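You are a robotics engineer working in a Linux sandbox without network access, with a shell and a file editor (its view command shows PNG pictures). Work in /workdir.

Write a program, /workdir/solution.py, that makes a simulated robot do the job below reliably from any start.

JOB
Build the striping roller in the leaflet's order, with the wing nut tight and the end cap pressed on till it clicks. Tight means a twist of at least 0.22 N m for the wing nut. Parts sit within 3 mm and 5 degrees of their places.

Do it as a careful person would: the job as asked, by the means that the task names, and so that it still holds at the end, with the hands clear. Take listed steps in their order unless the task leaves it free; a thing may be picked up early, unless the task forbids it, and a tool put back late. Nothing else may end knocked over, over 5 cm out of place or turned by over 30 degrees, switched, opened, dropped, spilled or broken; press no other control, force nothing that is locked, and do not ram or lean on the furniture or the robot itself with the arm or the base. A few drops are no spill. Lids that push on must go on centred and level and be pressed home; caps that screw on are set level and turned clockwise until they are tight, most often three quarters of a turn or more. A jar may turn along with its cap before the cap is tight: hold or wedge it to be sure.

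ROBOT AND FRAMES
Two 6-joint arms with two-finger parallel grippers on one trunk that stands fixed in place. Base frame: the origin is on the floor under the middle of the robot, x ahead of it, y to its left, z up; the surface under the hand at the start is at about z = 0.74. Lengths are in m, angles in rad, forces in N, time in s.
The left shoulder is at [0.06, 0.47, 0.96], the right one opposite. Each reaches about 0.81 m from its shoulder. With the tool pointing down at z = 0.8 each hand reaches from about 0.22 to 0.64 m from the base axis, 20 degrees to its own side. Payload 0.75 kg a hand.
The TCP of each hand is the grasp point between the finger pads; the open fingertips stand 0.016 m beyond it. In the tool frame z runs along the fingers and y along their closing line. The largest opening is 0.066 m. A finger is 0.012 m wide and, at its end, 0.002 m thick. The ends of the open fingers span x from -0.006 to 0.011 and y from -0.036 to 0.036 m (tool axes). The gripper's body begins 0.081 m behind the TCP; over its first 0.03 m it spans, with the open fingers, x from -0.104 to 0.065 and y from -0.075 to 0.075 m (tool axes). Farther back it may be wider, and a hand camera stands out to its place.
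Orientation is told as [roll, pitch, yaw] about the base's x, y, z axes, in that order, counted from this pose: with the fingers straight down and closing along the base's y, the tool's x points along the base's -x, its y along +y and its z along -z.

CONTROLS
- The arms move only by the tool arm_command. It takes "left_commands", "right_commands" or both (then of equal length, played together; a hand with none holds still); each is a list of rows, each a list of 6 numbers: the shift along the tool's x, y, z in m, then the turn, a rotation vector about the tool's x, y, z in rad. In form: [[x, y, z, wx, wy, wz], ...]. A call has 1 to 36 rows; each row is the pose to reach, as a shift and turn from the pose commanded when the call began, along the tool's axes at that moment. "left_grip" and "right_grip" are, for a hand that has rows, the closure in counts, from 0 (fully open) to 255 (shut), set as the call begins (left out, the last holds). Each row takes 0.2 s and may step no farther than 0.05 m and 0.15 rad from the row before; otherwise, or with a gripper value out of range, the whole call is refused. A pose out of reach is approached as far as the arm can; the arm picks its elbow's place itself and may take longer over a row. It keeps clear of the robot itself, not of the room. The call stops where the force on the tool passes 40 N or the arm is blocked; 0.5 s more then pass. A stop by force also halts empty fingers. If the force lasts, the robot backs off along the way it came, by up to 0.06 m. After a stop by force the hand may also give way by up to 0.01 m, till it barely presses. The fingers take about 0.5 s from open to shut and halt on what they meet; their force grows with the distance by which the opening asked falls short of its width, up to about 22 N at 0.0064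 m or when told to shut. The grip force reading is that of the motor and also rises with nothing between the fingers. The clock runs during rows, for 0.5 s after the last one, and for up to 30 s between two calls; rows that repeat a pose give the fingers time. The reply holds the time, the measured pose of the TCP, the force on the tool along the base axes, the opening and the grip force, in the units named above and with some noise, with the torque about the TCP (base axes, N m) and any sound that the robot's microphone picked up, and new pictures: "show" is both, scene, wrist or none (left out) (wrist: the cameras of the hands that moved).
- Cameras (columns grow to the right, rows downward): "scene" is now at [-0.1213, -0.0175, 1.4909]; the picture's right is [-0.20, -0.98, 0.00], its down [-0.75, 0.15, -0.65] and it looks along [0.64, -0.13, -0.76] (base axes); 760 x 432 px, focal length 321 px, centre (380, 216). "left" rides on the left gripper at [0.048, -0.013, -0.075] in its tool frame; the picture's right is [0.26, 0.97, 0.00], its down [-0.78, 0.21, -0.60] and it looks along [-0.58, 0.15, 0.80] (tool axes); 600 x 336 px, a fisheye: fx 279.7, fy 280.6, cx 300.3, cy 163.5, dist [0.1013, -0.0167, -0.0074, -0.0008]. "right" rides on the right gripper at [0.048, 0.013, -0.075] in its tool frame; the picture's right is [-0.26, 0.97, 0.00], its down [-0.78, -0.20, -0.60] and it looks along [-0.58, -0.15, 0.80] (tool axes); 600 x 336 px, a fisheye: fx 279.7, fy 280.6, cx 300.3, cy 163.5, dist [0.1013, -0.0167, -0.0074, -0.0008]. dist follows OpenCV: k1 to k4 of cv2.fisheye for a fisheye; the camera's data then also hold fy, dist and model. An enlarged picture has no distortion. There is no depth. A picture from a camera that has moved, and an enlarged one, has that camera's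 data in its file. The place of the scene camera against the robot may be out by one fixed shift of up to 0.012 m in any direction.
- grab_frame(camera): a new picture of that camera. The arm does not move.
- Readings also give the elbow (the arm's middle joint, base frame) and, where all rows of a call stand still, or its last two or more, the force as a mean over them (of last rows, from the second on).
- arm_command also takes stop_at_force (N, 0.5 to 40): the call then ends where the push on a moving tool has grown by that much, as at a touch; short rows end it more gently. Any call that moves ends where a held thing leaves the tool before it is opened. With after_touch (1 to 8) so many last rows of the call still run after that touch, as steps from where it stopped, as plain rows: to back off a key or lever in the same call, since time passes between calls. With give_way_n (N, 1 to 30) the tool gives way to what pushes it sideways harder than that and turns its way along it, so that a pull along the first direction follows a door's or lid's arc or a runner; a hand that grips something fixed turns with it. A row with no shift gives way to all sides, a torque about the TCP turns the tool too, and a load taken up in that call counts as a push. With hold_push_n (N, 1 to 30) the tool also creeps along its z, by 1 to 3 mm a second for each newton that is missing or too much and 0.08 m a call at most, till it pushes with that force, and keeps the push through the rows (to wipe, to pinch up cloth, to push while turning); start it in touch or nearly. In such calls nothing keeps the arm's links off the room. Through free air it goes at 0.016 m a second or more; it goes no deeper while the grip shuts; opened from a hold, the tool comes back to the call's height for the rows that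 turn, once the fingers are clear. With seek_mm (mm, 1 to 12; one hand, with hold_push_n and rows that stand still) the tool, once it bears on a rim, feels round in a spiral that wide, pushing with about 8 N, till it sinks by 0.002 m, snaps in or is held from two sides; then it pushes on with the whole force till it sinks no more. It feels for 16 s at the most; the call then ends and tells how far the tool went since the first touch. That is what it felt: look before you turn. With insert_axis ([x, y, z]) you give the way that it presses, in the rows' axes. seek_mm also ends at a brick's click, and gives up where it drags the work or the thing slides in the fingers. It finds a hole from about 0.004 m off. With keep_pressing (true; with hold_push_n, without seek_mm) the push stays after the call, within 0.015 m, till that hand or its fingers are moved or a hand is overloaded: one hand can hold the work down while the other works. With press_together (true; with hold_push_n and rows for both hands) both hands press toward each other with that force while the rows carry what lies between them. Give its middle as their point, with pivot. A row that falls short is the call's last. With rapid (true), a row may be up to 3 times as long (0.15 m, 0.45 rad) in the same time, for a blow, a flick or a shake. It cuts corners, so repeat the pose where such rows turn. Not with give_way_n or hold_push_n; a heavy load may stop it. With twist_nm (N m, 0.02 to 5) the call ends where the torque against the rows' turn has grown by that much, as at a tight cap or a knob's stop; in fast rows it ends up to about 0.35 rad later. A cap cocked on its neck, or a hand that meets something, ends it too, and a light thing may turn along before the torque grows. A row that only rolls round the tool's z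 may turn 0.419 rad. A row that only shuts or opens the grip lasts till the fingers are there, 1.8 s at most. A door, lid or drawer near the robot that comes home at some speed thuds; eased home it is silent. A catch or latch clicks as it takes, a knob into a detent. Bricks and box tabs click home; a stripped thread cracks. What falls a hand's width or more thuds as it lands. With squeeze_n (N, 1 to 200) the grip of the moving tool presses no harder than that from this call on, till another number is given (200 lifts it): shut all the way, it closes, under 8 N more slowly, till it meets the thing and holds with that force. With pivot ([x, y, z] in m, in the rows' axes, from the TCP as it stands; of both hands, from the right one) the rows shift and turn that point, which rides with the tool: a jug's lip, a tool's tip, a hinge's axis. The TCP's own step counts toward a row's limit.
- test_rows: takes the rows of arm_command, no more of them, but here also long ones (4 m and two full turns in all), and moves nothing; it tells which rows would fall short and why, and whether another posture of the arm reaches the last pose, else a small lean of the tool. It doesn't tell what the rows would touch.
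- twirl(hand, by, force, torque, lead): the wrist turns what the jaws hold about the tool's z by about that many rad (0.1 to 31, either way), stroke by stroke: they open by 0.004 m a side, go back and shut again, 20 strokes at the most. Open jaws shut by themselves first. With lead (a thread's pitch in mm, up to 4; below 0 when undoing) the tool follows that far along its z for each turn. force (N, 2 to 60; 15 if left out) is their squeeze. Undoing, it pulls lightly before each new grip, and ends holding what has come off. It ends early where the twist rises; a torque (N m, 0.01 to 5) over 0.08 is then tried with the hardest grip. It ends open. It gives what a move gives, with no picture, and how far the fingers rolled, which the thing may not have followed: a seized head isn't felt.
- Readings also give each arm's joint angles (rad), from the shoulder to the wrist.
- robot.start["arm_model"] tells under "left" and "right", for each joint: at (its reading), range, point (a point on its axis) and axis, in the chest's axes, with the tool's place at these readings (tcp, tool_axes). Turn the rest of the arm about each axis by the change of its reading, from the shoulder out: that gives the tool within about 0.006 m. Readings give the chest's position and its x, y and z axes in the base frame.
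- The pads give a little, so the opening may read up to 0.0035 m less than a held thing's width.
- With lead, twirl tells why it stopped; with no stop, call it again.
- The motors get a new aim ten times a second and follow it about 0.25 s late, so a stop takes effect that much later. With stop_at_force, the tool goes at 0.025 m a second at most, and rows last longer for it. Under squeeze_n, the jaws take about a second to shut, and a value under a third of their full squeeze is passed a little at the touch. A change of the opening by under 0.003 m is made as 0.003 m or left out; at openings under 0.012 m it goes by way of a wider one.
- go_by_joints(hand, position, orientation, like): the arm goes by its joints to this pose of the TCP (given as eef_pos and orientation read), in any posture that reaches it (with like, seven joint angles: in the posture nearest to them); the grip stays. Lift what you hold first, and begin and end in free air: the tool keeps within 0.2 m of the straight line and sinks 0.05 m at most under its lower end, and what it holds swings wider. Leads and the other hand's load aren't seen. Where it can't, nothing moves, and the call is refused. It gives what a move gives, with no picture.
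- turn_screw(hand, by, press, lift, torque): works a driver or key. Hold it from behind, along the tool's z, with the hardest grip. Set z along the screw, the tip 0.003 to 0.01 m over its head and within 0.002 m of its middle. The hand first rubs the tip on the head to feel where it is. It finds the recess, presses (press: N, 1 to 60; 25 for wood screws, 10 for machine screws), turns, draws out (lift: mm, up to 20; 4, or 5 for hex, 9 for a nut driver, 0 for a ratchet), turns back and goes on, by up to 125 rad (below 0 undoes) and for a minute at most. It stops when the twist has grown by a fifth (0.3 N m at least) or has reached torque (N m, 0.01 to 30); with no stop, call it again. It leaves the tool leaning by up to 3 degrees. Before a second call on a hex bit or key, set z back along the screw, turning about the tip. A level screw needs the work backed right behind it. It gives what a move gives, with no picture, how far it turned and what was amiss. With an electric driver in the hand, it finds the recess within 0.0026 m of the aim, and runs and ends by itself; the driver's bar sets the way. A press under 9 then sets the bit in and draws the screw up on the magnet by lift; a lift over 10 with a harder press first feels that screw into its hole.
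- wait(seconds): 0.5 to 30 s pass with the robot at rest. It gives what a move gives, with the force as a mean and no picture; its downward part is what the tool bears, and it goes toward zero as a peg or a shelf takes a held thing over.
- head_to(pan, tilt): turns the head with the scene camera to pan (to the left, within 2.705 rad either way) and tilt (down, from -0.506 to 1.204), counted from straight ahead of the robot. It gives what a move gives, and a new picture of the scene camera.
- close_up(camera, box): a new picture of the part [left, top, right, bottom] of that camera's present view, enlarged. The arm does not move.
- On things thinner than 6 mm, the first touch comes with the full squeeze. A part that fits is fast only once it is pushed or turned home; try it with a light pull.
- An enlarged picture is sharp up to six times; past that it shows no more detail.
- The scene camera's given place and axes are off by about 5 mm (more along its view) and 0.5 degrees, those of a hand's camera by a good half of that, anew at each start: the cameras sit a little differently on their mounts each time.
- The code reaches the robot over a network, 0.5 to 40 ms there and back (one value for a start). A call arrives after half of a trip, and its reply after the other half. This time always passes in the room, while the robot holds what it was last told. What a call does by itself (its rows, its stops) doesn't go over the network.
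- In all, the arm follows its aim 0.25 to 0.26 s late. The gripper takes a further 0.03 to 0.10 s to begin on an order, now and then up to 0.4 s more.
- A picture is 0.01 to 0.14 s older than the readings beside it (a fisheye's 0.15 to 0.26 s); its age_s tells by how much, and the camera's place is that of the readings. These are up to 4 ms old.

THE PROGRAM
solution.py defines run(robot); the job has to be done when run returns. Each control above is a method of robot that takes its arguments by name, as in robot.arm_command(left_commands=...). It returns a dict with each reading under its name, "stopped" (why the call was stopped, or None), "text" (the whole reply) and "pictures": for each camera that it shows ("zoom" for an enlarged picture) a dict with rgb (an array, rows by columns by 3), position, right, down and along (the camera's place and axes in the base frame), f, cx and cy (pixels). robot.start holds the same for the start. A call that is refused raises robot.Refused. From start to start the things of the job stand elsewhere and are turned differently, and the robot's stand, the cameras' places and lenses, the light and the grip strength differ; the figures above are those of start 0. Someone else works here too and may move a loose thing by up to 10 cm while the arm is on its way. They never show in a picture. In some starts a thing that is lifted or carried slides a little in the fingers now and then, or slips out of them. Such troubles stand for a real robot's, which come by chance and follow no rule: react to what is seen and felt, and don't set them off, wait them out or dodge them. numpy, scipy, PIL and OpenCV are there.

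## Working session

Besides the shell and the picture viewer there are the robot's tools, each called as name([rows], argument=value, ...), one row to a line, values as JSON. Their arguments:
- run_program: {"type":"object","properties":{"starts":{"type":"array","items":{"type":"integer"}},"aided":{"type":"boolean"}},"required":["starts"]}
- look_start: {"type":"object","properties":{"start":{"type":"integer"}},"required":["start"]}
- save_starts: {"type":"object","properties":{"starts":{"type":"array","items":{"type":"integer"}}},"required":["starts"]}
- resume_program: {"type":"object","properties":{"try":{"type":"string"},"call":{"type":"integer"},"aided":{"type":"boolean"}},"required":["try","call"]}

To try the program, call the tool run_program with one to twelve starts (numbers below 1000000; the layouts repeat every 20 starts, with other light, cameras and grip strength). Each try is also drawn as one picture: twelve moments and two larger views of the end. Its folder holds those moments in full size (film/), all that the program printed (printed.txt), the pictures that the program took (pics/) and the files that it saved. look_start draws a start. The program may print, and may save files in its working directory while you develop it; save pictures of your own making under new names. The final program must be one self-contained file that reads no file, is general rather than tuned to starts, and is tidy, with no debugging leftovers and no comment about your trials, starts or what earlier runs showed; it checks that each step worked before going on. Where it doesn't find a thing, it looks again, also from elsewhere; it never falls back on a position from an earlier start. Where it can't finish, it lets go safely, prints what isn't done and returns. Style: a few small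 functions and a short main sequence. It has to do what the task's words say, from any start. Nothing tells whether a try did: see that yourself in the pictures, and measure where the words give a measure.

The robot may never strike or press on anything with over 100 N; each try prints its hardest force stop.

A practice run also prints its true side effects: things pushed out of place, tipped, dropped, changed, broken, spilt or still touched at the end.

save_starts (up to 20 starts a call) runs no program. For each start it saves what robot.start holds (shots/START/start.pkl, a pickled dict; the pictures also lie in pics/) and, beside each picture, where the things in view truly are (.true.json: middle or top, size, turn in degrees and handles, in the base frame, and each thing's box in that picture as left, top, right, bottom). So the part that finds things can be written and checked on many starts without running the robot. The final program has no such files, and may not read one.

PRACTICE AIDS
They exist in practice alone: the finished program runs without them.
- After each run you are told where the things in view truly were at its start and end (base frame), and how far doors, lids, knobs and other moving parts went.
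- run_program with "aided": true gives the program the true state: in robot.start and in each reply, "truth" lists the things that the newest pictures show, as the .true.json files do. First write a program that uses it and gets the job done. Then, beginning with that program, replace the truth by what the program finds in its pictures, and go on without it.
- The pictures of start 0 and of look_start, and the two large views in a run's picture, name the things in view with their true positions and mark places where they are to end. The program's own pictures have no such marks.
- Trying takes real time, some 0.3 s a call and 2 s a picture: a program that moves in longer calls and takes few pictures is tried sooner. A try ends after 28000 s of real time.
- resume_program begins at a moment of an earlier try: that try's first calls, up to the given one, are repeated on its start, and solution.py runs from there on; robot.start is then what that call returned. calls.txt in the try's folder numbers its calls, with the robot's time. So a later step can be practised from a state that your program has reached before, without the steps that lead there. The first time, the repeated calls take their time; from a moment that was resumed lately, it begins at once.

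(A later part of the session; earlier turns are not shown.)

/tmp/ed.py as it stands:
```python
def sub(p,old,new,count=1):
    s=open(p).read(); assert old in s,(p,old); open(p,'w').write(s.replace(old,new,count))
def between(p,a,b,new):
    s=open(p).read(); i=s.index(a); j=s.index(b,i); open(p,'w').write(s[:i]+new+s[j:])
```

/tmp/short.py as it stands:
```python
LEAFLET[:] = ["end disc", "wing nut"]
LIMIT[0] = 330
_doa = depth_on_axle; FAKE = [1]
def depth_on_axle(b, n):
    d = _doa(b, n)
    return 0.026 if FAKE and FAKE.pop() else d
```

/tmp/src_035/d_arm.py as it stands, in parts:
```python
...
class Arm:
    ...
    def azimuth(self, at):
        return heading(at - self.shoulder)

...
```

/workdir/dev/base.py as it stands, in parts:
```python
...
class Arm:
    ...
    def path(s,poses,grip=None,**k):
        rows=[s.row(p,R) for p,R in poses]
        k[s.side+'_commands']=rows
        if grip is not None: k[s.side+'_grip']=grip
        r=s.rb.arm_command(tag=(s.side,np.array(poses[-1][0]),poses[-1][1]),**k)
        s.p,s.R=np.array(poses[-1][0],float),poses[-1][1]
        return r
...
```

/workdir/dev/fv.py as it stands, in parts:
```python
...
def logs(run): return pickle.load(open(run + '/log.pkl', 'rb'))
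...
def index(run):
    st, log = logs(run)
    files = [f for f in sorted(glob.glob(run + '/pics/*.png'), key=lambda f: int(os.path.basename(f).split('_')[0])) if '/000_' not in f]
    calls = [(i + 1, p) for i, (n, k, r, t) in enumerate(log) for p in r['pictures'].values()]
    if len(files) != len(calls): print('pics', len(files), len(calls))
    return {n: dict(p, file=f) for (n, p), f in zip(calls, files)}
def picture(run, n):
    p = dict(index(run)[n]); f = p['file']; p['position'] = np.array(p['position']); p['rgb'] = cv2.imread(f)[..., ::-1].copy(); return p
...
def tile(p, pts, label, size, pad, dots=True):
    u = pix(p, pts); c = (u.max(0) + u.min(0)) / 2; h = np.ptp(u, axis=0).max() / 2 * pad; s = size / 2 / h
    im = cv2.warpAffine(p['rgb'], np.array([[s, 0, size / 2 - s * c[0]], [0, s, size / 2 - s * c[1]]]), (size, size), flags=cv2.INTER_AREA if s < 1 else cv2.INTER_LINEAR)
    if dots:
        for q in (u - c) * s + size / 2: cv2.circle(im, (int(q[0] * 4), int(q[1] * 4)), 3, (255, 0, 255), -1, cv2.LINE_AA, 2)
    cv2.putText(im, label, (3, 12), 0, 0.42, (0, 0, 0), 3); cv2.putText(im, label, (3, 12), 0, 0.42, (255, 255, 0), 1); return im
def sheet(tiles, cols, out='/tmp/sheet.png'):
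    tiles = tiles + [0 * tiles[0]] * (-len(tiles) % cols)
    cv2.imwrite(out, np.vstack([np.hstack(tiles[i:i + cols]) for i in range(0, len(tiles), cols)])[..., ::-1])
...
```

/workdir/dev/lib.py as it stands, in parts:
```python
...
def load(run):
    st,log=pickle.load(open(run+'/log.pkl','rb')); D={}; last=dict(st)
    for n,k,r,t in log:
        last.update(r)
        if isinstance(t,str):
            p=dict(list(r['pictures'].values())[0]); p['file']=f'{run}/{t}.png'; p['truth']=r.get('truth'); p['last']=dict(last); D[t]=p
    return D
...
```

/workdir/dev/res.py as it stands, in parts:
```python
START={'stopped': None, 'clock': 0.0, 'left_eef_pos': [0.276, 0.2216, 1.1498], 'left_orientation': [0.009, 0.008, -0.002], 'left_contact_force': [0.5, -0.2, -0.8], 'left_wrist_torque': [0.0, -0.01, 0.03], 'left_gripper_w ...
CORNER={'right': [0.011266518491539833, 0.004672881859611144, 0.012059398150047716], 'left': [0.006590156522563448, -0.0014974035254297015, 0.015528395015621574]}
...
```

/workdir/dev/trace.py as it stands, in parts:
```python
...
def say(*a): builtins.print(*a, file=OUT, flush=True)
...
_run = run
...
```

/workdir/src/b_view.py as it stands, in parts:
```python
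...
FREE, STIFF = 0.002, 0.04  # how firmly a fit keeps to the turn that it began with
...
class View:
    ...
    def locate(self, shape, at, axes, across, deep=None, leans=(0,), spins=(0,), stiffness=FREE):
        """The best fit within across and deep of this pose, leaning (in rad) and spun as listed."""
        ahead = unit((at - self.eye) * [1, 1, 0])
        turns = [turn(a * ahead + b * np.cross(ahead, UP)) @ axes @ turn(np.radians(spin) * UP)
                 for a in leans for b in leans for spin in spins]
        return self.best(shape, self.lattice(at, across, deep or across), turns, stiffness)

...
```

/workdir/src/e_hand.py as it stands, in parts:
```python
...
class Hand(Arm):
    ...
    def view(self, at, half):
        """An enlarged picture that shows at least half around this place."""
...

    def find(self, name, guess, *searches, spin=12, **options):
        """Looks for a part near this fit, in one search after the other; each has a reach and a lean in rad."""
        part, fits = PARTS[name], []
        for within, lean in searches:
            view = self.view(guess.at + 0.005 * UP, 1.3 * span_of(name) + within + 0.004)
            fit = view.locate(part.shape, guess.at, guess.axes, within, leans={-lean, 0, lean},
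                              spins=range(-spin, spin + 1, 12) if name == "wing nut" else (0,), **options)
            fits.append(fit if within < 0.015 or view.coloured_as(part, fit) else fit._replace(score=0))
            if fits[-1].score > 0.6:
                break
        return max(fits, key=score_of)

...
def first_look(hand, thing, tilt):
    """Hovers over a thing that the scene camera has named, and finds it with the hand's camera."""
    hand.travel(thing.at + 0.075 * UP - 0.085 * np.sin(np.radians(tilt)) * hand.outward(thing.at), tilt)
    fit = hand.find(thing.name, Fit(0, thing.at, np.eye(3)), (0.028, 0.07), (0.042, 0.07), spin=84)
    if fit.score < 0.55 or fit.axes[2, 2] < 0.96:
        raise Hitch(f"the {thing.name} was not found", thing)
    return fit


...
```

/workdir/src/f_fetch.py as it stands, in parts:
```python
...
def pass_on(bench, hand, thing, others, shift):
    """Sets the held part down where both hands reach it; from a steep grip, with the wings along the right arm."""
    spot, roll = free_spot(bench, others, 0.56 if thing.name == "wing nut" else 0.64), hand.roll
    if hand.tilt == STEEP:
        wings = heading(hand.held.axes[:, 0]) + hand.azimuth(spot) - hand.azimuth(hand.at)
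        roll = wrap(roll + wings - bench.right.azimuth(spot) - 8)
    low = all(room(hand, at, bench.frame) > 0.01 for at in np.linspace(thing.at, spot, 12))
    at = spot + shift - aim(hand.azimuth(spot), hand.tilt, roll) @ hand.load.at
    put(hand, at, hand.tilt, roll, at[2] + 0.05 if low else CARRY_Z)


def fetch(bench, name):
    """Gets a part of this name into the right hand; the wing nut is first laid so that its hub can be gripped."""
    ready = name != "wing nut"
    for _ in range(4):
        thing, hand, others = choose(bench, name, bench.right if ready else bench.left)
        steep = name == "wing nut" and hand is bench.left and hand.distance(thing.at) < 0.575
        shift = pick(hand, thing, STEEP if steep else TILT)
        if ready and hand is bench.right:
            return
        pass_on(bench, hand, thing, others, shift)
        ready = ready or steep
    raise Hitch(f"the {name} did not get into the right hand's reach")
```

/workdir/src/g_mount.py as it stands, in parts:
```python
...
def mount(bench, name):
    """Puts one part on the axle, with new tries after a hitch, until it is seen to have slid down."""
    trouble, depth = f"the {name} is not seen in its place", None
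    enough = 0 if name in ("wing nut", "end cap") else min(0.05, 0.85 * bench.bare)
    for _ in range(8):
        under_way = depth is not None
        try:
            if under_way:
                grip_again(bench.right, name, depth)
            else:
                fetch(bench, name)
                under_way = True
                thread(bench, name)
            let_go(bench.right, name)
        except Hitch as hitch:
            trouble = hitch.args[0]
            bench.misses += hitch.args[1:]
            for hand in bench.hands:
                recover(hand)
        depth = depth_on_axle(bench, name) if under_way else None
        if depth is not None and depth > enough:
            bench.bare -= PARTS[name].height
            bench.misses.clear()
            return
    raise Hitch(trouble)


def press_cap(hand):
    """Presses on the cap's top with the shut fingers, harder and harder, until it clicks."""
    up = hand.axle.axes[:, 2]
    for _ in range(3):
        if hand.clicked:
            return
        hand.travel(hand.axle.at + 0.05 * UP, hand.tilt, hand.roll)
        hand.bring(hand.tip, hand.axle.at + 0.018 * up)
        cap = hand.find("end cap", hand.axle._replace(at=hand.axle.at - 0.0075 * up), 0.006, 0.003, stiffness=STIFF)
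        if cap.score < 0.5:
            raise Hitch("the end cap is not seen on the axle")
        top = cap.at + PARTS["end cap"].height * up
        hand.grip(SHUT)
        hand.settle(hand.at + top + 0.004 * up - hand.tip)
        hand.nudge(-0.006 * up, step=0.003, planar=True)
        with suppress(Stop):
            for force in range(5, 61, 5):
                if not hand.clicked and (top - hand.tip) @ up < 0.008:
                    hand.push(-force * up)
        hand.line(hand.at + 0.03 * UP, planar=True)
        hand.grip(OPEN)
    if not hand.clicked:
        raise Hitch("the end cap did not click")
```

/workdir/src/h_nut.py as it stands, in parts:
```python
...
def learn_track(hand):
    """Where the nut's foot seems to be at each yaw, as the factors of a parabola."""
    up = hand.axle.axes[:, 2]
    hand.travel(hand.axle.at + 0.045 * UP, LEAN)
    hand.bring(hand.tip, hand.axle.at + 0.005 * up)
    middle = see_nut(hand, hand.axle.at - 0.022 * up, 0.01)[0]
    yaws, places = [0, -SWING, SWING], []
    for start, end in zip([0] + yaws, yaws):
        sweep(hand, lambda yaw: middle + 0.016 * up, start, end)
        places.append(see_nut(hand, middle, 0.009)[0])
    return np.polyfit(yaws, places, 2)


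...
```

```bash
cd /workdir && grep -E ">> 189" runs/037_start19/log.txt; cat > /tmp/w1.py <<'EOF'
import sys; sys.path.insert(0,'/workdir/dev')
from fv import *
run='runs/037_start19'; F=pickle.load(open(run+'/fits.pkl','rb')); I=index(run); print([n for n in I if n>140])
T=[tile(picture(run,F[i][0]),F[i][2][1]+F[i][1]@F[i][2][2].T,f'{i} {F[i][2][0]:.2f}',340,2.2) for i in (44,45,46,51)]
for n in [n for n in I if 194<n<203][:4]:
    p=picture(run,n); T.append(tile(p,np.array([[0.398+a,0.024+b,0.76] for a in (-.06,.06) for b in (-.06,.06)]),str(n),340,1,dots=False))
sheet(T,4)
st,log=logs(run)
for i in range(150,200):
    n,k,r,_=log[i]; t=[(x['centre'],x['tilt'],x['yaw']) for x in r.get('truth',[]) if x['name']=='wing nut']
    if 150<=i<156 or i>184: print(i+1,n,r.get('left_eef_pos'),r.get('left_gripper_width'),t,[l for l in r['text'].split('\n') if 'heard' in l])
EOF
python3 /tmp/w1.py
```

```text
   >> 189 stopped in row 6 (left hand): the held thing left the tool; the commanded pose is now the measured one ['stopped in row 6 (left hand): the held thing left the tool; the commanded pose is now the measured one'] [-0.2, 0.1, 0.7] [0.02, -0.01, 0.02]
[142, 144, 146, 148, 153, 154, 173, 174, 177, 179, 181, 183, 188, 196, 197, 198, 199, 200, 201, 202, 205, 206, 213, 214, 215, 216, 217, 218, 219, 220, 223, 224]
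151 arm_command [0.488, 0.0132, 0.7769] 0.0156 [([0.491, 0.012, 0.761], 1, 111.0)] []
152 arm_command [0.4866, 0.0146, 0.8216] 0.0156 [([0.489, 0.013, 0.806], 2, 111.0)] []
153 close_up None None [([0.489, 0.013, 0.806], 2, 111.0)] []
154 close_up None None [([0.489, 0.013, 0.806], 2, 111.0)] []
155 arm_command [0.4702, 0.0315, 0.8754] 0.0156 [([0.473, 0.03, 0.86], 1, 111.0)] []
156 go_by_joints [0.4505, 0.053, 0.9063] 0.0156 [([0.452, 0.051, 0.89], 4, 115.0)] []
186 arm_command [0.4912, 0.0126, 0.7742] 0.0156 [([0.494, 0.011, 0.761], 0, 112.0)] []
187 arm_command [0.4916, 0.0121, 0.8233] 0.0156 [([0.494, 0.011, 0.81], 0, 112.0)] []
188 close_up None None [([0.494, 0.011, 0.81], 0, 112.0)] []
189 arm_command [0.3931, 0.026, 0.8252] 0.0 [([0.398, 0.024, 0.76], 0, 79.0)] []
190 arm_command [0.3926, 0.0263, 0.8247] 0.0655 [([0.398, 0.024, 0.76], 0, 79.0)] []
191 arm_command [0.3752, 0.0494, 0.8653] 0.0655 [([0.398, 0.024, 0.76], 0, 79.0)] []
192 go_by_joints [0.3575, 0.072, 0.8967] 0.0655 [([0.398, 0.024, 0.76], 0, 79.0)] []
193 arm_command [0.3555, 0.0715, 0.9714] 0.0655 [([0.398, 0.024, 0.76], 0, 79.0)] []
194 arm_command [0.4185, 0.4389, 0.9994] 0.0655 [([0.398, 0.024, 0.76], 0, 79.0)] []
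195 arm_command [0.4189, 0.4392, 0.9997] 0.0655 [([0.398, 0.024, 0.76], 0, 79.0)] []
196 close_up None None [([0.398, 0.024, 0.76], 0, 79.0)] []
197 head_to [0.419, 0.4393, 1.0] 0.0655 [([0.398, 0.024, 0.76], 0, 79.0)] []
198 close_up None None [([0.398, 0.024, 0.76], 0, 79.0)] []
199 head_to [0.4192, 0.4394, 1.0003] 0.0655 [([0.398, 0.024, 0.76], 0, 79.0)] []
200 close_up None None [([0.398, 0.024, 0.76], 0, 79.0)] []
```

View /tmp/sheet.png

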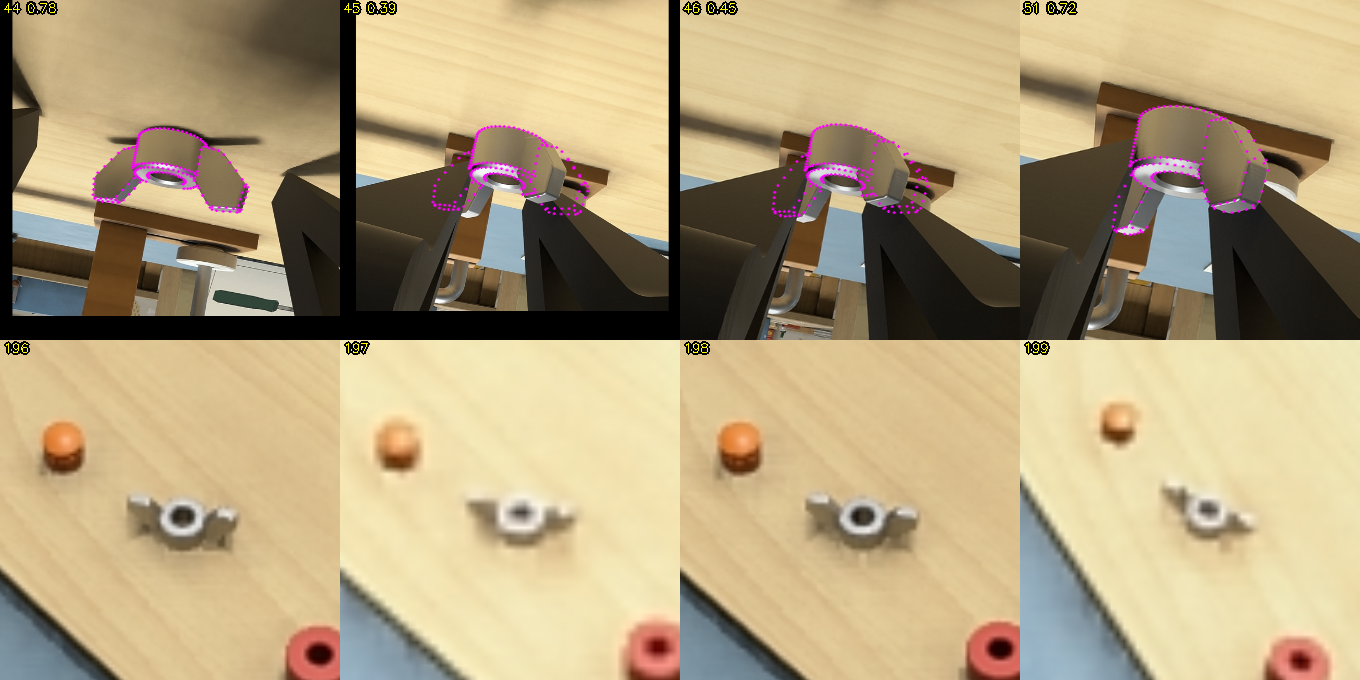

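```bash
cd /workdir && PYTHONPATH=/tmp python3 - <<'EOF'
from ed import *
import pickle
E='src/e_hand.py'
sub(E,'*searches, spin=12, **options','*searches, **options')
sub(E,'''            fit = view.locate(part.shape, guess.at, guess.axes, within, leans={-lean, 0, lean},
                              spins=range(-spin, spin + 1, 12) if name == "wing nut" else (0,), **options)
''','''            spins = (0,) if name != "wing nut" else range(-84, 85, 12) if lean > 0.06 else (-12, 0, 12)
            fit = view.locate(part.shape, guess.at, guess.axes, within, leans={-lean, 0, lean}, spins=spins, **options)
''')
sub(E,', spin=84)',')')
sub('src/g_mount.py','0.0075 * up), 0.006, 0.003, stiffness=STIFF)','0.0075 * up), (0.006, 0), stiffness=STIFF)')
sub('src/g_mount.py','''            bench.misses.clear()
''','')
sub('src/f_fetch.py','''        if ready and hand is bench.right:''','''        bench.misses.clear()
        if ready and hand is bench.right:''')
sub('src/f_fetch.py','azimuth(spot) - 8)','azimuth(spot) + 8)')
sub('src/h_nut.py','see_nut(hand, middle, 0.009)','see_nut(hand, middle, 0.012)')
K={s:pickle.load(open(f'shots/{s}/start.pkl','rb'))['right_eef_pos'] for s in range(18,30)}
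print(K)
open('/tmp/short.py','w').write('''KEYS = %r
def main(rb):
    global LEAN, SWING, TWIST
    s = min(KEYS, key=lambda s: np.linalg.norm(np.array(KEYS[s]) - rb.start['right_eef_pos']))
    LEAN, SWING, TWIST = [(50, 38, 0.3), (50, 38, 0.45), (50, 38, 0.7), (50, 38, 0.45), (50, 38, 0.3), (53, 42, 0.55)][s %% 6]
    say('VARIANT', s, LEAN, SWING, TWIST); _run(rb)
class Enough(Exception): pass
SEATED = []; _see = see_nut; _tg = tighten
def see_nut(*a):
    r = _see(*a)
    if r[2] < 0.0003: SEATED.append(1)
    if len(SEATED) > 26: raise Enough
    return r
def tighten(b):
    try: _tg(b)
    except Enough: say('ENOUGH')
''' % K)
EOF
grep -n "press_cap" -A22 src/g_mount.py | grep find; sh build.sh dev/trace.py /tmp/short.py
```

```text
{18: [0.3498, -0.043, 1.0311], 19: [0.2818, -0.0616, 1.0669], 20: [0.2759, -0.0847, 1.0948], 21: [0.2823, -0.0567, 1.079], 22: [0.2828, -0.0535, 1.0517], 23: [0.2853, -0.0415, 1.0658], 24: [0.3485, -0.0568, 1.0314], 25: [0.3441, -0.0769, 1.0313], 26: [0.2767, -0.0806, 1.0878], 27: [0.3496, -0.0469, 1.0308], 28: [0.3446, -0.0733, 1.0312], 29: [0.349, -0.0501, 1.0309]}
165-        cap = hand.find("end cap", hand.axle._replace(at=hand.axle.at - 0.0075 * up), (0.006, 0), stiffness=STIFF)
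```

run_program(starts=[18,19,20,21,22,23,24,25,26,27,28,29], aided=true)

```text
start 18: the program ran to its end; ended at 1556 s after 1115 calls; force stops 0; side effects: none; picture: runs/038_start18/film.png
truly, at the start (base frame, m): end disc middle [0.541, 0.18, 0.756], turned -135.0 degrees; narrow foam ring middle [0.658, 0.191, 0.757], turned -135.0 degrees; short spacer middle [0.59, 0.23, 0.756], turned -135.0 degrees; narrow foam ring middle [0.714, 0.247, 0.757], turned -135.0 degrees; long spacer middle [0.336, -0.025, 0.76], turned -135.0 degrees; wide foam ring middle [0.318, -0.148, 0.765], turned -135.0 degrees; long spacer middle [0.29, -0.071, 0.76], turned -135.0 degrees; narrow foam ring middle [0.375, -0.092, 0.757], turned -135.0 degrees; short spacer middle [0.636, 0.276, 0.756], turned -135.0 degrees; narrow foam ring middle [0.689, 0.329, 0.757], turned -135.0 degrees; end disc middle [0.385, 0.025, 0.756], turned -135.0 degrees; wing nut middle [0.488, 0.127, 0.76], turned -135.0 degrees; end cap middle [0.431, 0.071, 0.76], turned -135.0 degrees; roller frame middle [0.541, -0.103, 0.84], turned -135.0 degrees; roller parts board middle [0.544, 0.021, 0.789], turned -135.0 degrees
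truly, at the end (base frame, m): end disc middle [0.604, -0.039, 0.896], turned -169.0 degrees; narrow foam ring middle [0.605, -0.039, 0.866], turned -174.0 degrees; short spacer middle [0.605, -0.039, 0.787], turned -126.0 degrees; narrow foam ring middle [0.604, -0.039, 0.886], turned 165.0 degrees; long spacer middle [0.605, -0.039, 0.853], turned -161.0 degrees; wide foam ring middle [0.605, -0.039, 0.832], turned -161.0 degrees; long spacer middle [0.605, -0.039, 0.811], turned -161.0 degrees; narrow foam ring middle [0.605, -0.039, 0.797], turned -141.0 degrees; short spacer middle [0.605, -0.039, 0.876], turned 172.0 degrees; narrow foam ring middle [0.605, -0.039, 0.777], turned 169.0 degrees; end disc middle [0.605, -0.039, 0.768], turned -156.0 degrees; wing nut middle [0.604, -0.039, 0.908], turned 23.0 degrees; end cap middle [0.588, 0.087, 0.76], turned 101.0 degrees; striped cloth middle [0.644, -0.595, 0.766], its own corners [[0.602, -0.541, 0.741], [0.556, -0.676, 0.741], [0.563, -0.645, 0.797], [0.777, -0.5, 0.741]], 18% lying open; roller frame middle [0.541, -0.103, 0.84], turned -135.0 degrees
Not done: end cap; the end cap is not seen on the axle.

start 19: the program ran to its end; ended at 587 s after 462 calls; force stops 0; side effects: none; picture: runs/038_start19/film.png
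truly, at the start (base frame, m): end disc middle [0.541, 0.181, 0.756], turned -135.0 degrees; narrow foam ring middle [0.658, 0.191, 0.757], turned -135.0 degrees; short spacer middle [0.59, 0.23, 0.756], turned -135.0 degrees; narrow foam ring middle [0.714, 0.248, 0.757], turned -135.0 degrees; long spacer middle [0.336, -0.025, 0.76], turned -135.0 degrees; wide foam ring middle [0.318, -0.148, 0.765], turned -135.0 degrees; long spacer middle [0.29, -0.071, 0.76], turned -135.0 degrees; narrow foam ring middle [0.375, -0.092, 0.757], turned -135.0 degrees; short spacer middle [0.636, 0.276, 0.756], turned -135.0 degrees; narrow foam ring middle [0.689, 0.329, 0.757], turned -135.0 degrees; end disc middle [0.385, 0.025, 0.756], turned -135.0 degrees; wing nut middle [0.488, 0.127, 0.76], turned -135.0 degrees; end cap middle [0.431, 0.071, 0.76], turned -135.0 degrees; roller frame middle [0.541, -0.102, 0.84], turned -135.0 degrees; roller parts board middle [0.544, 0.021, 0.789], turned -135.0 degrees
truly, at the end (base frame, m): end disc middle [0.541, 0.18, 0.756], turned -135.0 degrees; narrow foam ring middle [0.658, 0.191, 0.757], turned -135.0 degrees; short spacer middle [0.604, -0.039, 0.787], turned -173.0 degrees; narrow foam ring middle [0.714, 0.248, 0.757], turned -135.0 degrees; long spacer middle [0.336, -0.025, 0.76], turned -135.0 degrees; wide foam ring middle [0.318, -0.148, 0.765], turned -135.0 degrees; long spacer middle [0.29, -0.071, 0.76], turned -135.0 degrees; narrow foam ring middle [0.604, -0.039, 0.797], turned -146.0 degrees; short spacer middle [0.636, 0.276, 0.756], turned -135.0 degrees; narrow foam ring middle [0.604, -0.039, 0.777], turned -158.0 degrees; end disc middle [0.604, -0.039, 0.768], turned -166.0 degrees; wing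 nut middle [0.488, 0.127, 0.76], turned -135.0 degrees; end cap middle [0.431, 0.071, 0.76], turned -135.0 degrees; striped cloth middle [0.644, -0.595, 0.766], its own corners [[0.602, -0.541, 0.741], [0.556, -0.676, 0.741], [0.563, -0.645, 0.797], [0.777, -0.5, 0.741]], 18% lying open; roller frame middle [0.541, -0.103, 0.84], turned -135.0 degrees
Not done: long spacer, wide ring, long spacer, narrow ring, short spacer, narrow ring, end disc, wing nut, end cap; a move fell short.

start 20: the program ran to its end; ended at 1749 s after 1368 calls; force stops 0; side effects: none; picture: runs/038_start20/film.png
truly, at the start (base frame, m): end disc middle [0.541, 0.18, 0.756], turned -135.0 degrees; narrow foam ring middle [0.658, 0.191, 0.757], turned -135.0 degrees; short spacer middle [0.59, 0.23, 0.756], turned -135.0 degrees; narrow foam ring middle [0.714, 0.247, 0.757], turned -135.0 degrees; long spacer middle [0.336, -0.025, 0.76], turned -135.0 degrees; wide foam ring middle [0.318, -0.148, 0.765], turned -135.0 degrees; long spacer middle [0.29, -0.071, 0.76], turned -135.0 degrees; narrow foam ring middle [0.375, -0.092, 0.757], turned -135.0 degrees; short spacer middle [0.636, 0.276, 0.756], turned -135.0 degrees; narrow foam ring middle [0.689, 0.329, 0.757], turned -135.0 degrees; end disc middle [0.385, 0.025, 0.756], turned -135.0 degrees; wing nut middle [0.488, 0.127, 0.76], turned -135.0 degrees; end cap middle [0.431, 0.071, 0.76], turned -135.0 degrees; roller frame middle [0.541, -0.103, 0.84], turned -135.0 degrees; roller parts board middle [0.544, 0.021, 0.789], turned -135.0 degrees
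truly, at the end (base frame, m): end disc middle [0.606, -0.039, 0.896], turned -166.0 degrees; narrow foam ring middle [0.605, -0.039, 0.866], turned 169.0 degrees; short spacer middle [0.605, -0.039, 0.787], turned 146.0 degrees; narrow foam ring middle [0.606, -0.039, 0.886], turned -175.0 degrees; long spacer middle [0.605, -0.039, 0.853], turned -168.0 degrees; wide foam ring middle [0.605, -0.039, 0.832], turned -156.0 degrees; long spacer middle [0.605, -0.039, 0.811], turned 167.0 degrees; narrow foam ring middle [0.605, -0.039, 0.777], turned -139.0 degrees; short spacer middle [0.605, -0.039, 0.876], turned -172.0 degrees; narrow foam ring middle [0.605, -0.039, 0.797], turned -169.0 degrees; end disc middle [0.605, -0.039, 0.768], turned -162.0 degrees; wing nut middle [0.606, -0.04, 0.908], turned -10.0 degrees; end cap middle [0.606, -0.04, 0.926], turned -113.0 degrees; striped cloth middle [0.644, -0.595, 0.766], its own corners [[0.602, -0.541, 0.741], [0.556, -0.676, 0.741], [0.563, -0.645, 0.797], [0.777, -0.5, 0.741]], 18% lying open; roller frame middle [0.541, -0.103, 0.84], turned -135.0 degrees
The roller is built.

start 21: the program ran to its end; ended at 1057 s after 896 calls; force stops 0; side effects: none; picture: runs/038_start21/film.png
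truly, at the start (base frame, m): end disc middle [0.541, 0.181, 0.756], turned -135.0 degrees; narrow foam ring middle [0.658, 0.191, 0.757], turned -135.0 degrees; short spacer middle [0.59, 0.23, 0.756], turned -135.0 degrees; narrow foam ring middle [0.714, 0.248, 0.757], turned -135.0 degrees; long spacer middle [0.336, -0.025, 0.76], turned -135.0 degrees; wide foam ring middle [0.318, -0.148, 0.765], turned -135.0 degrees; long spacer middle [0.29, -0.071, 0.76], turned -135.0 degrees; narrow foam ring middle [0.375, -0.092, 0.757], turned -135.0 degrees; short spacer middle [0.636, 0.276, 0.756], turned -135.0 degrees; narrow foam ring middle [0.689, 0.329, 0.757], turned -135.0 degrees; end disc middle [0.385, 0.025, 0.756], turned -135.0 degrees; wing nut middle [0.488, 0.127, 0.76], turned -135.0 degrees; end cap middle [0.431, 0.071, 0.76], turned -135.0 degrees; roller frame middle [0.541, -0.102, 0.84], turned -135.0 degrees; roller parts board middle [0.544, 0.021, 0.789], turned -135.0 degrees
truly, at the end (base frame, m): end disc middle [0.541, 0.18, 0.756], turned -135.0 degrees; narrow foam ring middle [0.604, -0.039, 0.808], turned -166.0 degrees; short spacer middle [0.604, -0.039, 0.798], turned -142.0 degrees; narrow foam ring middle [0.605, -0.038, 0.877], turned 165.0 degrees; long spacer middle [0.604, -0.038, 0.863], turned -157.0 degrees; wide foam ring middle [0.604, -0.038, 0.842], turned -166.0 degrees; long spacer middle [0.604, -0.039, 0.821], turned -155.0 degrees; narrow foam ring middle [0.604, -0.038, 0.788], turned -136.0 degrees; short spacer middle [0.604, -0.038, 0.887], turned 167.0 degrees; narrow foam ring middle [0.604, -0.038, 0.777], turned 164.0 degrees; end disc middle [0.605, -0.039, 0.768], turned -167.0 degrees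; wing nut middle [0.488, 0.127, 0.76], turned -135.0 degrees; end cap middle [0.431, 0.071, 0.76], turned -135.0 degrees; striped cloth middle [0.644, -0.595, 0.766], its own corners [[0.602, -0.541, 0.741], [0.556, -0.676, 0.741], [0.563, -0.645, 0.797], [0.777, -0.5, 0.741]], 18% lying open; roller frame middle [0.541, -0.102, 0.84], turned -135.0 degrees
Not done: narrow ring, end disc, wing nut, end cap; no narrow ring was seen within reach.

start 22: the program ran to its end; ended at 1802 s after 1394 calls; force stops 0; side effects: none; picture: runs/038_start22/film.png
truly, at the start (base frame, m): end disc middle [0.541, 0.181, 0.756], turned -135.0 degrees; narrow foam ring middle [0.658, 0.191, 0.757], turned -135.0 degrees; short spacer middle [0.59, 0.23, 0.756], turned -135.0 degrees; narrow foam ring middle [0.714, 0.248, 0.757], turned -135.0 degrees; long spacer middle [0.336, -0.025, 0.76], turned -135.0 degrees; wide foam ring middle [0.318, -0.148, 0.765], turned -135.0 degrees; long spacer middle [0.29, -0.071, 0.76], turned -135.0 degrees; narrow foam ring middle [0.375, -0.092, 0.757], turned -135.0 degrees; short spacer middle [0.636, 0.276, 0.756], turned -135.0 degrees; narrow foam ring middle [0.689, 0.329, 0.757], turned -135.0 degrees; end disc middle [0.385, 0.025, 0.756], turned -135.0 degrees; wing nut middle [0.488, 0.127, 0.76], turned -135.0 degrees; end cap middle [0.431, 0.071, 0.76], turned -135.0 degrees; roller frame middle [0.541, -0.102, 0.84], turned -135.0 degrees; roller parts board middle [0.544, 0.021, 0.789], turned -135.0 degrees
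truly, at the end (base frame, m): end disc middle [0.606, -0.04, 0.896], turned -166.0 degrees; narrow foam ring middle [0.606, -0.04, 0.866], turned -167.0 degrees; short spacer middle [0.605, -0.039, 0.787], turned -126.0 degrees; narrow foam ring middle [0.606, -0.04, 0.886], turned -176.0 degrees; long spacer middle [0.606, -0.04, 0.853], turned -126.0 degrees; wide foam ring middle [0.605, -0.04, 0.832], turned -141.0 degrees; long spacer middle [0.605, -0.04, 0.811], turned -144.0 degrees; narrow foam ring middle [0.605, -0.039, 0.777], turned -141.0 degrees; short spacer middle [0.606, -0.04, 0.876], turned -178.0 degrees; narrow foam ring middle [0.605, -0.04, 0.797], turned -179.0 degrees; end disc middle [0.605, -0.039, 0.768], turned -146.0 degrees; wing nut middle [0.606, -0.04, 0.908], turned -33.0 degrees; end cap middle [0.606, -0.04, 0.928], turned 147.0 degrees; striped cloth middle [0.644, -0.595, 0.766], its own corners [[0.602, -0.541, 0.741], [0.556, -0.676, 0.741], [0.563, -0.645, 0.797], [0.777, -0.5, 0.741]], 18% lying open; roller frame middle [0.541, -0.103, 0.84], turned -135.0 degrees
Not done: end cap; the end cap did not click.

start 23: the program ran to its end; ended at 1252 s after 1028 calls; force stops 0; side effects: none; picture: runs/038_start23/film.png
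truly, at the start (base frame, m): end disc middle [0.541, 0.18, 0.756], turned -135.0 degrees; narrow foam ring middle [0.658, 0.191, 0.757], turned -135.0 degrees; short spacer middle [0.59, 0.23, 0.756], turned -135.0 degrees; narrow foam ring middle [0.714, 0.247, 0.757], turned -135.0 degrees; long spacer middle [0.336, -0.025, 0.76], turned -135.0 degrees; wide foam ring middle [0.318, -0.148, 0.765], turned -135.0 degrees; long spacer middle [0.29, -0.071, 0.76], turned -135.0 degrees; narrow foam ring middle [0.375, -0.092, 0.757], turned -135.0 degrees; short spacer middle [0.636, 0.276, 0.756], turned -135.0 degrees; narrow foam ring middle [0.689, 0.329, 0.757], turned -135.0 degrees; end disc middle [0.385, 0.025, 0.756], turned -135.0 degrees; wing nut middle [0.488, 0.127, 0.76], turned -135.0 degrees; end cap middle [0.431, 0.071, 0.76], turned -135.0 degrees; roller frame middle [0.541, -0.103, 0.84], turned -135.0 degrees; roller parts board middle [0.544, 0.021, 0.789], turned -135.0 degrees
truly, at the end (base frame, m): end disc middle [0.605, -0.039, 0.768], turned -171.0 degrees; narrow foam ring middle [0.604, -0.04, 0.866], turned 168.0 degrees; short spacer middle [0.605, -0.039, 0.787], turned -156.0 degrees; narrow foam ring middle [0.604, -0.04, 0.886], turned 166.0 degrees; long spacer middle [0.605, -0.04, 0.852], turned -159.0 degrees; wide foam ring middle [0.604, -0.04, 0.831], turned -136.0 degrees; long spacer middle [0.604, -0.04, 0.81], turned -133.0 degrees; narrow foam ring middle [0.605, -0.039, 0.777], turned -134.0 degrees; short spacer middle [0.604, -0.04, 0.876], turned 169.0 degrees; narrow foam ring middle [0.605, -0.039, 0.797], turned -170.0 degrees; end disc middle [0.605, -0.039, 0.895], turned -138.0 degrees; wing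 nut middle [0.376, 0.011, 0.76], turned 45.0 degrees; end cap middle [0.431, 0.071, 0.76], turned -135.0 degrees; striped cloth middle [0.644, -0.595, 0.766], its own corners [[0.602, -0.541, 0.741], [0.556, -0.676, 0.741], [0.563, -0.645, 0.797], [0.777, -0.5, 0.741]], 18% lying open; roller frame middle [0.541, -0.103, 0.84], turned -135.0 degrees
Not done: wing nut, end cap; no wing nut was seen within reach.

start 24: the program ran to its end; ended at 840 s after 660 calls; force stops 0; side effects: none; picture: runs/038_start24/film.png
truly, at the start (base frame, m): end disc middle [0.541, 0.18, 0.756], turned -135.0 degrees; narrow foam ring middle [0.658, 0.191, 0.757], turned -135.0 degrees; short spacer middle [0.59, 0.23, 0.756], turned -135.0 degrees; narrow foam ring middle [0.714, 0.247, 0.757], turned -135.0 degrees; long spacer middle [0.336, -0.025, 0.76], turned -135.0 degrees; wide foam ring middle [0.318, -0.148, 0.765], turned -135.0 degrees; long spacer middle [0.29, -0.071, 0.76], turned -135.0 degrees; narrow foam ring middle [0.375, -0.092, 0.757], turned -135.0 degrees; short spacer middle [0.636, 0.276, 0.756], turned -135.0 degrees; narrow foam ring middle [0.689, 0.329, 0.757], turned -135.0 degrees; end disc middle [0.385, 0.025, 0.756], turned -135.0 degrees; wing nut middle [0.488, 0.127, 0.76], turned -135.0 degrees; end cap middle [0.431, 0.071, 0.76], turned -135.0 degrees; roller frame middle [0.541, -0.103, 0.84], turned -135.0 degrees; roller parts board middle [0.544, 0.021, 0.789], turned -135.0 degrees
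truly, at the end (base frame, m): end disc middle [0.541, 0.18, 0.756], turned -135.0 degrees; narrow foam ring middle [0.658, 0.191, 0.757], turned -135.0 degrees; short spacer middle [0.604, -0.039, 0.787], turned -151.0 degrees; narrow foam ring middle [0.714, 0.247, 0.757], turned -135.0 degrees; long spacer middle [0.604, -0.039, 0.811], turned -146.0 degrees; wide foam ring middle [0.604, -0.04, 0.832], turned -146.0 degrees; long spacer middle [0.29, -0.071, 0.76], turned -135.0 degrees; narrow foam ring middle [0.604, -0.039, 0.777], turned -139.0 degrees; short spacer middle [0.636, 0.276, 0.756], turned -135.0 degrees; narrow foam ring middle [0.604, -0.039, 0.797], turned -148.0 degrees; end disc middle [0.604, -0.039, 0.768], turned -156.0 degrees; wing nut middle [0.488, 0.127, 0.76], turned -135.0 degrees; end cap middle [0.431, 0.071, 0.76], turned -135.0 degrees; striped cloth middle [0.644, -0.595, 0.766], its own corners [[0.602, -0.541, 0.741], [0.556, -0.676, 0.741], [0.563, -0.645, 0.797], [0.777, -0.5, 0.741]], 18% lying open; roller frame middle [0.541, -0.103, 0.84], turned -135.0 degrees
Not done: long spacer, narrow ring, short spacer, narrow ring, end disc, wing nut, end cap; a move fell short.

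start 25: the program ran to its end; ended at 1661 s after 1191 calls; force stops 0; side effects: none; picture: runs/038_start25/film.png
truly, at the start (base frame, m): end disc middle [0.541, 0.181, 0.756], turned -135.0 degrees; narrow foam ring middle [0.658, 0.191, 0.757], turned -135.0 degrees; short spacer middle [0.59, 0.23, 0.756], turned -135.0 degrees; narrow foam ring middle [0.714, 0.248, 0.757], turned -135.0 degrees; long spacer middle [0.336, -0.025, 0.76], turned -135.0 degrees; wide foam ring middle [0.318, -0.148, 0.765], turned -135.0 degrees; long spacer middle [0.29, -0.071, 0.76], turned -135.0 degrees; narrow foam ring middle [0.375, -0.092, 0.757], turned -135.0 degrees; short spacer middle [0.636, 0.276, 0.756], turned -135.0 degrees; narrow foam ring middle [0.689, 0.329, 0.757], turned -135.0 degrees; end disc middle [0.385, 0.025, 0.756], turned -135.0 degrees; wing nut middle [0.488, 0.127, 0.76], turned -135.0 degrees; end cap middle [0.431, 0.071, 0.76], turned -135.0 degrees; roller frame middle [0.541, -0.102, 0.84], turned -135.0 degrees; roller parts board middle [0.544, 0.021, 0.789], turned -135.0 degrees
truly, at the end (base frame, m): end disc middle [0.604, -0.038, 0.896], turned -172.0 degrees; narrow foam ring middle [0.604, -0.038, 0.866], turned -167.0 degrees; short spacer middle [0.605, -0.039, 0.787], turned 174.0 degrees; narrow foam ring middle [0.604, -0.038, 0.886], turned 163.0 degrees; long spacer middle [0.604, -0.038, 0.853], turned -152.0 degrees; wide foam ring middle [0.604, -0.038, 0.832], turned -150.0 degrees; long spacer middle [0.605, -0.038, 0.811], turned -152.0 degrees; narrow foam ring middle [0.605, -0.038, 0.777], turned -132.0 degrees; short spacer middle [0.604, -0.038, 0.876], turned 172.0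 degrees; narrow foam ring middle [0.605, -0.038, 0.797], turned 163.0 degrees; end disc middle [0.605, -0.038, 0.768], turned -170.0 degrees; wing nut middle [0.604, -0.038, 0.908], turned 7.0 degrees; end cap middle [0.604, -0.038, 0.926], turned -158.0 degrees; striped cloth middle [0.644, -0.595, 0.766], its own corners [[0.602, -0.541, 0.741], [0.556, -0.676, 0.741], [0.563, -0.645, 0.797], [0.777, -0.5, 0.741]], 18% lying open; roller frame middle [0.542, -0.102, 0.84], turned -135.0 degrees
The roller is built.

start 26: the program ran to its end; ended at 1746 s after 1282 calls; force stops 1, the hardest at 40 N; side effects: none; picture: runs/038_start26/film.png
truly, at the start (base frame, m): end disc middle [0.541, 0.18, 0.756], turned -135.0 degrees; narrow foam ring middle [0.658, 0.191, 0.757], turned -135.0 degrees; short spacer middle [0.59, 0.23, 0.756], turned -135.0 degrees; narrow foam ring middle [0.714, 0.247, 0.757], turned -135.0 degrees; long spacer middle [0.336, -0.025, 0.76], turned -135.0 degrees; wide foam ring middle [0.318, -0.148, 0.765], turned -135.0 degrees; long spacer middle [0.29, -0.071, 0.76], turned -135.0 degrees; narrow foam ring middle [0.375, -0.092, 0.757], turned -135.0 degrees; short spacer middle [0.636, 0.276, 0.756], turned -135.0 degrees; narrow foam ring middle [0.689, 0.329, 0.757], turned -135.0 degrees; end disc middle [0.385, 0.025, 0.756], turned -135.0 degrees; wing nut middle [0.488, 0.127, 0.76], turned -135.0 degrees; end cap middle [0.431, 0.071, 0.76], turned -135.0 degrees; roller frame middle [0.541, -0.103, 0.84], turned -135.0 degrees; roller parts board middle [0.544, 0.021, 0.789], turned -135.0 degrees
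truly, at the end (base frame, m): end disc middle [0.614, -0.038, 0.907], turned -166.0 degrees; narrow foam ring middle [0.614, -0.035, 0.877], turned -163.0 degrees; short spacer middle [0.614, -0.029, 0.799], turned -127.0 degrees; narrow foam ring middle [0.614, -0.037, 0.897], turned 178.0 degrees; long spacer middle [0.614, -0.034, 0.864], turned -164.0 degrees; wide foam ring middle [0.614, -0.032, 0.843], turned -147.0 degrees; long spacer middle [0.614, -0.031, 0.822], turned -147.0 degrees; narrow foam ring middle [0.614, -0.03, 0.809], turned -136.0 degrees; short spacer middle [0.614, -0.036, 0.887], turned -176.0 degrees; narrow foam ring middle [0.613, -0.028, 0.789], turned 155.0 degrees; end disc middle [0.613, -0.027, 0.779], turned -178.0 degrees; wing nut middle [0.613, -0.039, 0.919], turned -19.0 degrees; end cap middle [0.613, -0.041, 0.937], turned -117.0 degrees; striped cloth middle [0.644, -0.595, 0.766], its own corners [[0.602, -0.541, 0.741], [0.556, -0.676, 0.741], [0.563, -0.645, 0.797], [0.777, -0.5, 0.741]], 18% lying open; roller frame middle [0.549, -0.096, 0.845], turned -135.0 degrees
The roller is built.

start 27: the program ran to its end; ended at 1558 s after 1132 calls; force stops 0; side effects: none; picture: runs/038_start27/film.png
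truly, at the start (base frame, m): end disc middle [0.541, 0.181, 0.756], turned -135.0 degrees; narrow foam ring middle [0.658, 0.191, 0.757], turned -135.0 degrees; short spacer middle [0.59, 0.23, 0.756], turned -135.0 degrees; narrow foam ring middle [0.714, 0.248, 0.757], turned -135.0 degrees; long spacer middle [0.336, -0.025, 0.76], turned -135.0 degrees; wide foam ring middle [0.318, -0.148, 0.765], turned -135.0 degrees; long spacer middle [0.29, -0.071, 0.76], turned -135.0 degrees; narrow foam ring middle [0.375, -0.092, 0.757], turned -135.0 degrees; short spacer middle [0.636, 0.276, 0.756], turned -135.0 degrees; narrow foam ring middle [0.689, 0.329, 0.757], turned -135.0 degrees; end disc middle [0.385, 0.025, 0.756], turned -135.0 degrees; wing nut middle [0.488, 0.127, 0.76], turned -135.0 degrees; end cap middle [0.431, 0.071, 0.76], turned -135.0 degrees; roller frame middle [0.541, -0.102, 0.84], turned -135.0 degrees; roller parts board middle [0.544, 0.021, 0.789], turned -135.0 degrees
truly, at the end (base frame, m): end disc middle [0.603, -0.038, 0.896], turned -166.0 degrees; narrow foam ring middle [0.603, -0.038, 0.866], turned -168.0 degrees; short spacer middle [0.604, -0.039, 0.787], turned -161.0 degrees; narrow foam ring middle [0.603, -0.038, 0.886], turned 178.0 degrees; long spacer middle [0.604, -0.038, 0.811], turned -153.0 degrees; wide foam ring middle [0.603, -0.038, 0.832], turned -151.0 degrees; long spacer middle [0.603, -0.038, 0.853], turned -155.0 degrees; narrow foam ring middle [0.604, -0.038, 0.777], turned -136.0 degrees; short spacer middle [0.603, -0.038, 0.876], turned -179.0 degrees; narrow foam ring middle [0.604, -0.038, 0.797], turned 177.0 degrees; end disc middle [0.604, -0.039, 0.768], turned -166.0 degrees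; wing nut middle [0.603, -0.038, 0.908], turned 4.0 degrees; end cap middle [0.603, -0.038, 0.926], turned -154.0 degrees; striped cloth middle [0.644, -0.595, 0.766], its own corners [[0.602, -0.541, 0.741], [0.556, -0.676, 0.741], [0.563, -0.645, 0.797], [0.777, -0.5, 0.741]], 18% lying open; roller frame middle [0.541, -0.103, 0.84], turned -135.0 degrees
The roller is built.

start 28: the program ran to its end; ended at 916 s after 729 calls; force stops 8, the hardest at 47 N; side effects: none; picture: runs/038_start28/film.png
truly, at the start (base frame, m): end disc middle [0.541, 0.181, 0.756], turned -135.0 degrees; narrow foam ring middle [0.658, 0.191, 0.757], turned -135.0 degrees; short spacer middle [0.59, 0.23, 0.756], turned -135.0 degrees; narrow foam ring middle [0.714, 0.248, 0.757], turned -135.0 degrees; long spacer middle [0.336, -0.025, 0.76], turned -135.0 degrees; wide foam ring middle [0.318, -0.148, 0.765], turned -135.0 degrees; long spacer middle [0.29, -0.071, 0.76], turned -135.0 degrees; narrow foam ring middle [0.375, -0.092, 0.757], turned -135.0 degrees; short spacer middle [0.636, 0.276, 0.756], turned -135.0 degrees; narrow foam ring middle [0.689, 0.329, 0.757], turned -135.0 degrees; end disc middle [0.385, 0.025, 0.756], turned -135.0 degrees; wing nut middle [0.488, 0.127, 0.76], turned -135.0 degrees; end cap middle [0.431, 0.071, 0.76], turned -135.0 degrees; roller frame middle [0.541, -0.102, 0.84], turned -135.0 degrees; roller parts board middle [0.544, 0.021, 0.789], turned -135.0 degrees
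truly, at the end (base frame, m): end disc middle [0.541, 0.181, 0.756], turned -135.0 degrees; narrow foam ring middle [0.605, -0.038, 0.866], turned -166.0 degrees; short spacer middle [0.605, -0.038, 0.787], turned -146.0 degrees; narrow foam ring middle [0.714, 0.248, 0.757], turned -135.0 degrees; long spacer middle [0.604, -0.038, 0.81], turned -155.0 degrees; wide foam ring middle [0.604, -0.038, 0.831], turned -153.0 degrees; long spacer middle [0.605, -0.039, 0.852], turned -163.0 degrees; narrow foam ring middle [0.604, -0.039, 0.797], turned -137.0 degrees; short spacer middle [0.464, -0.039, 0.756], turned -167.0 degrees; narrow foam ring middle [0.605, -0.039, 0.777], turned 161.0 degrees; end disc middle [0.605, -0.038, 0.768], turned -160.0 degrees; wing nut middle [0.488, 0.128, 0.76], turned -135.0 degrees; end cap middle [0.432, 0.071, 0.76], turned -135.0 degrees; striped cloth middle [0.644, -0.595, 0.766], its own corners [[0.602, -0.541, 0.741], [0.556, -0.676, 0.741], [0.563, -0.645, 0.797], [0.777, -0.5, 0.741]], 18% lying open; roller frame middle [0.541, -0.103, 0.84], turned -135.0 degrees
Not done: short spacer, narrow ring, end disc, wing nut, end cap; stopped in row 4 (right hand): the force on the tool passed its limit at 47 N (the readings are from after the stop); the commanded pose is now the measured one.

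start 29: the program ran to its end; ended at 2340 s after 1740 calls; force stops 0; side effects: none; picture: runs/038_start29/film.png
truly, at the start (base frame, m): end disc middle [0.541, 0.181, 0.756], turned -135.0 degrees; narrow foam ring middle [0.658, 0.191, 0.757], turned -135.0 degrees; short spacer middle [0.59, 0.23, 0.756], turned -135.0 degrees; narrow foam ring middle [0.714, 0.248, 0.757], turned -135.0 degrees; long spacer middle [0.336, -0.025, 0.76], turned -135.0 degrees; wide foam ring middle [0.318, -0.148, 0.765], turned -135.0 degrees; long spacer middle [0.29, -0.071, 0.76], turned -135.0 degrees; narrow foam ring middle [0.375, -0.092, 0.757], turned -135.0 degrees; short spacer middle [0.636, 0.276, 0.756], turned -135.0 degrees; narrow foam ring middle [0.689, 0.329, 0.757], turned -135.0 degrees; end disc middle [0.385, 0.025, 0.756], turned -135.0 degrees; wing nut middle [0.488, 0.127, 0.76], turned -135.0 degrees; end cap middle [0.431, 0.071, 0.76], turned -135.0 degrees; roller frame middle [0.541, -0.102, 0.84], turned -135.0 degrees; roller parts board middle [0.544, 0.021, 0.789], turned -135.0 degrees
truly, at the end (base frame, m): end disc middle [0.605, -0.04, 0.896], turned -136.0 degrees; narrow foam ring middle [0.606, -0.04, 0.866], turned -169.0 degrees; short spacer middle [0.604, -0.04, 0.787], turned 159.0 degrees; narrow foam ring middle [0.605, -0.04, 0.886], turned 177.0 degrees; long spacer middle [0.605, -0.04, 0.811], turned -131.0 degrees; wide foam ring middle [0.605, -0.04, 0.832], turned -146.0 degrees; long spacer middle [0.605, -0.04, 0.853], turned -161.0 degrees; narrow foam ring middle [0.604, -0.04, 0.777], turned -137.0 degrees; short spacer middle [0.606, -0.04, 0.876], turned -171.0 degrees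; narrow foam ring middle [0.605, -0.04, 0.797], turned -175.0 degrees; end disc middle [0.604, -0.039, 0.768], turned -162.0 degrees; wing nut middle [0.606, -0.04, 0.908], turned -127.0 degrees; end cap middle [0.606, -0.04, 0.928], turned -108.0 degrees; striped cloth middle [0.644, -0.595, 0.766], its own corners [[0.602, -0.541, 0.741], [0.556, -0.676, 0.741], [0.563, -0.645, 0.797], [0.777, -0.5, 0.741]], 18% lying open; roller frame middle [0.541, -0.103, 0.84], turned -135.0 degrees
Not done: end cap; the end cap did not click.
```

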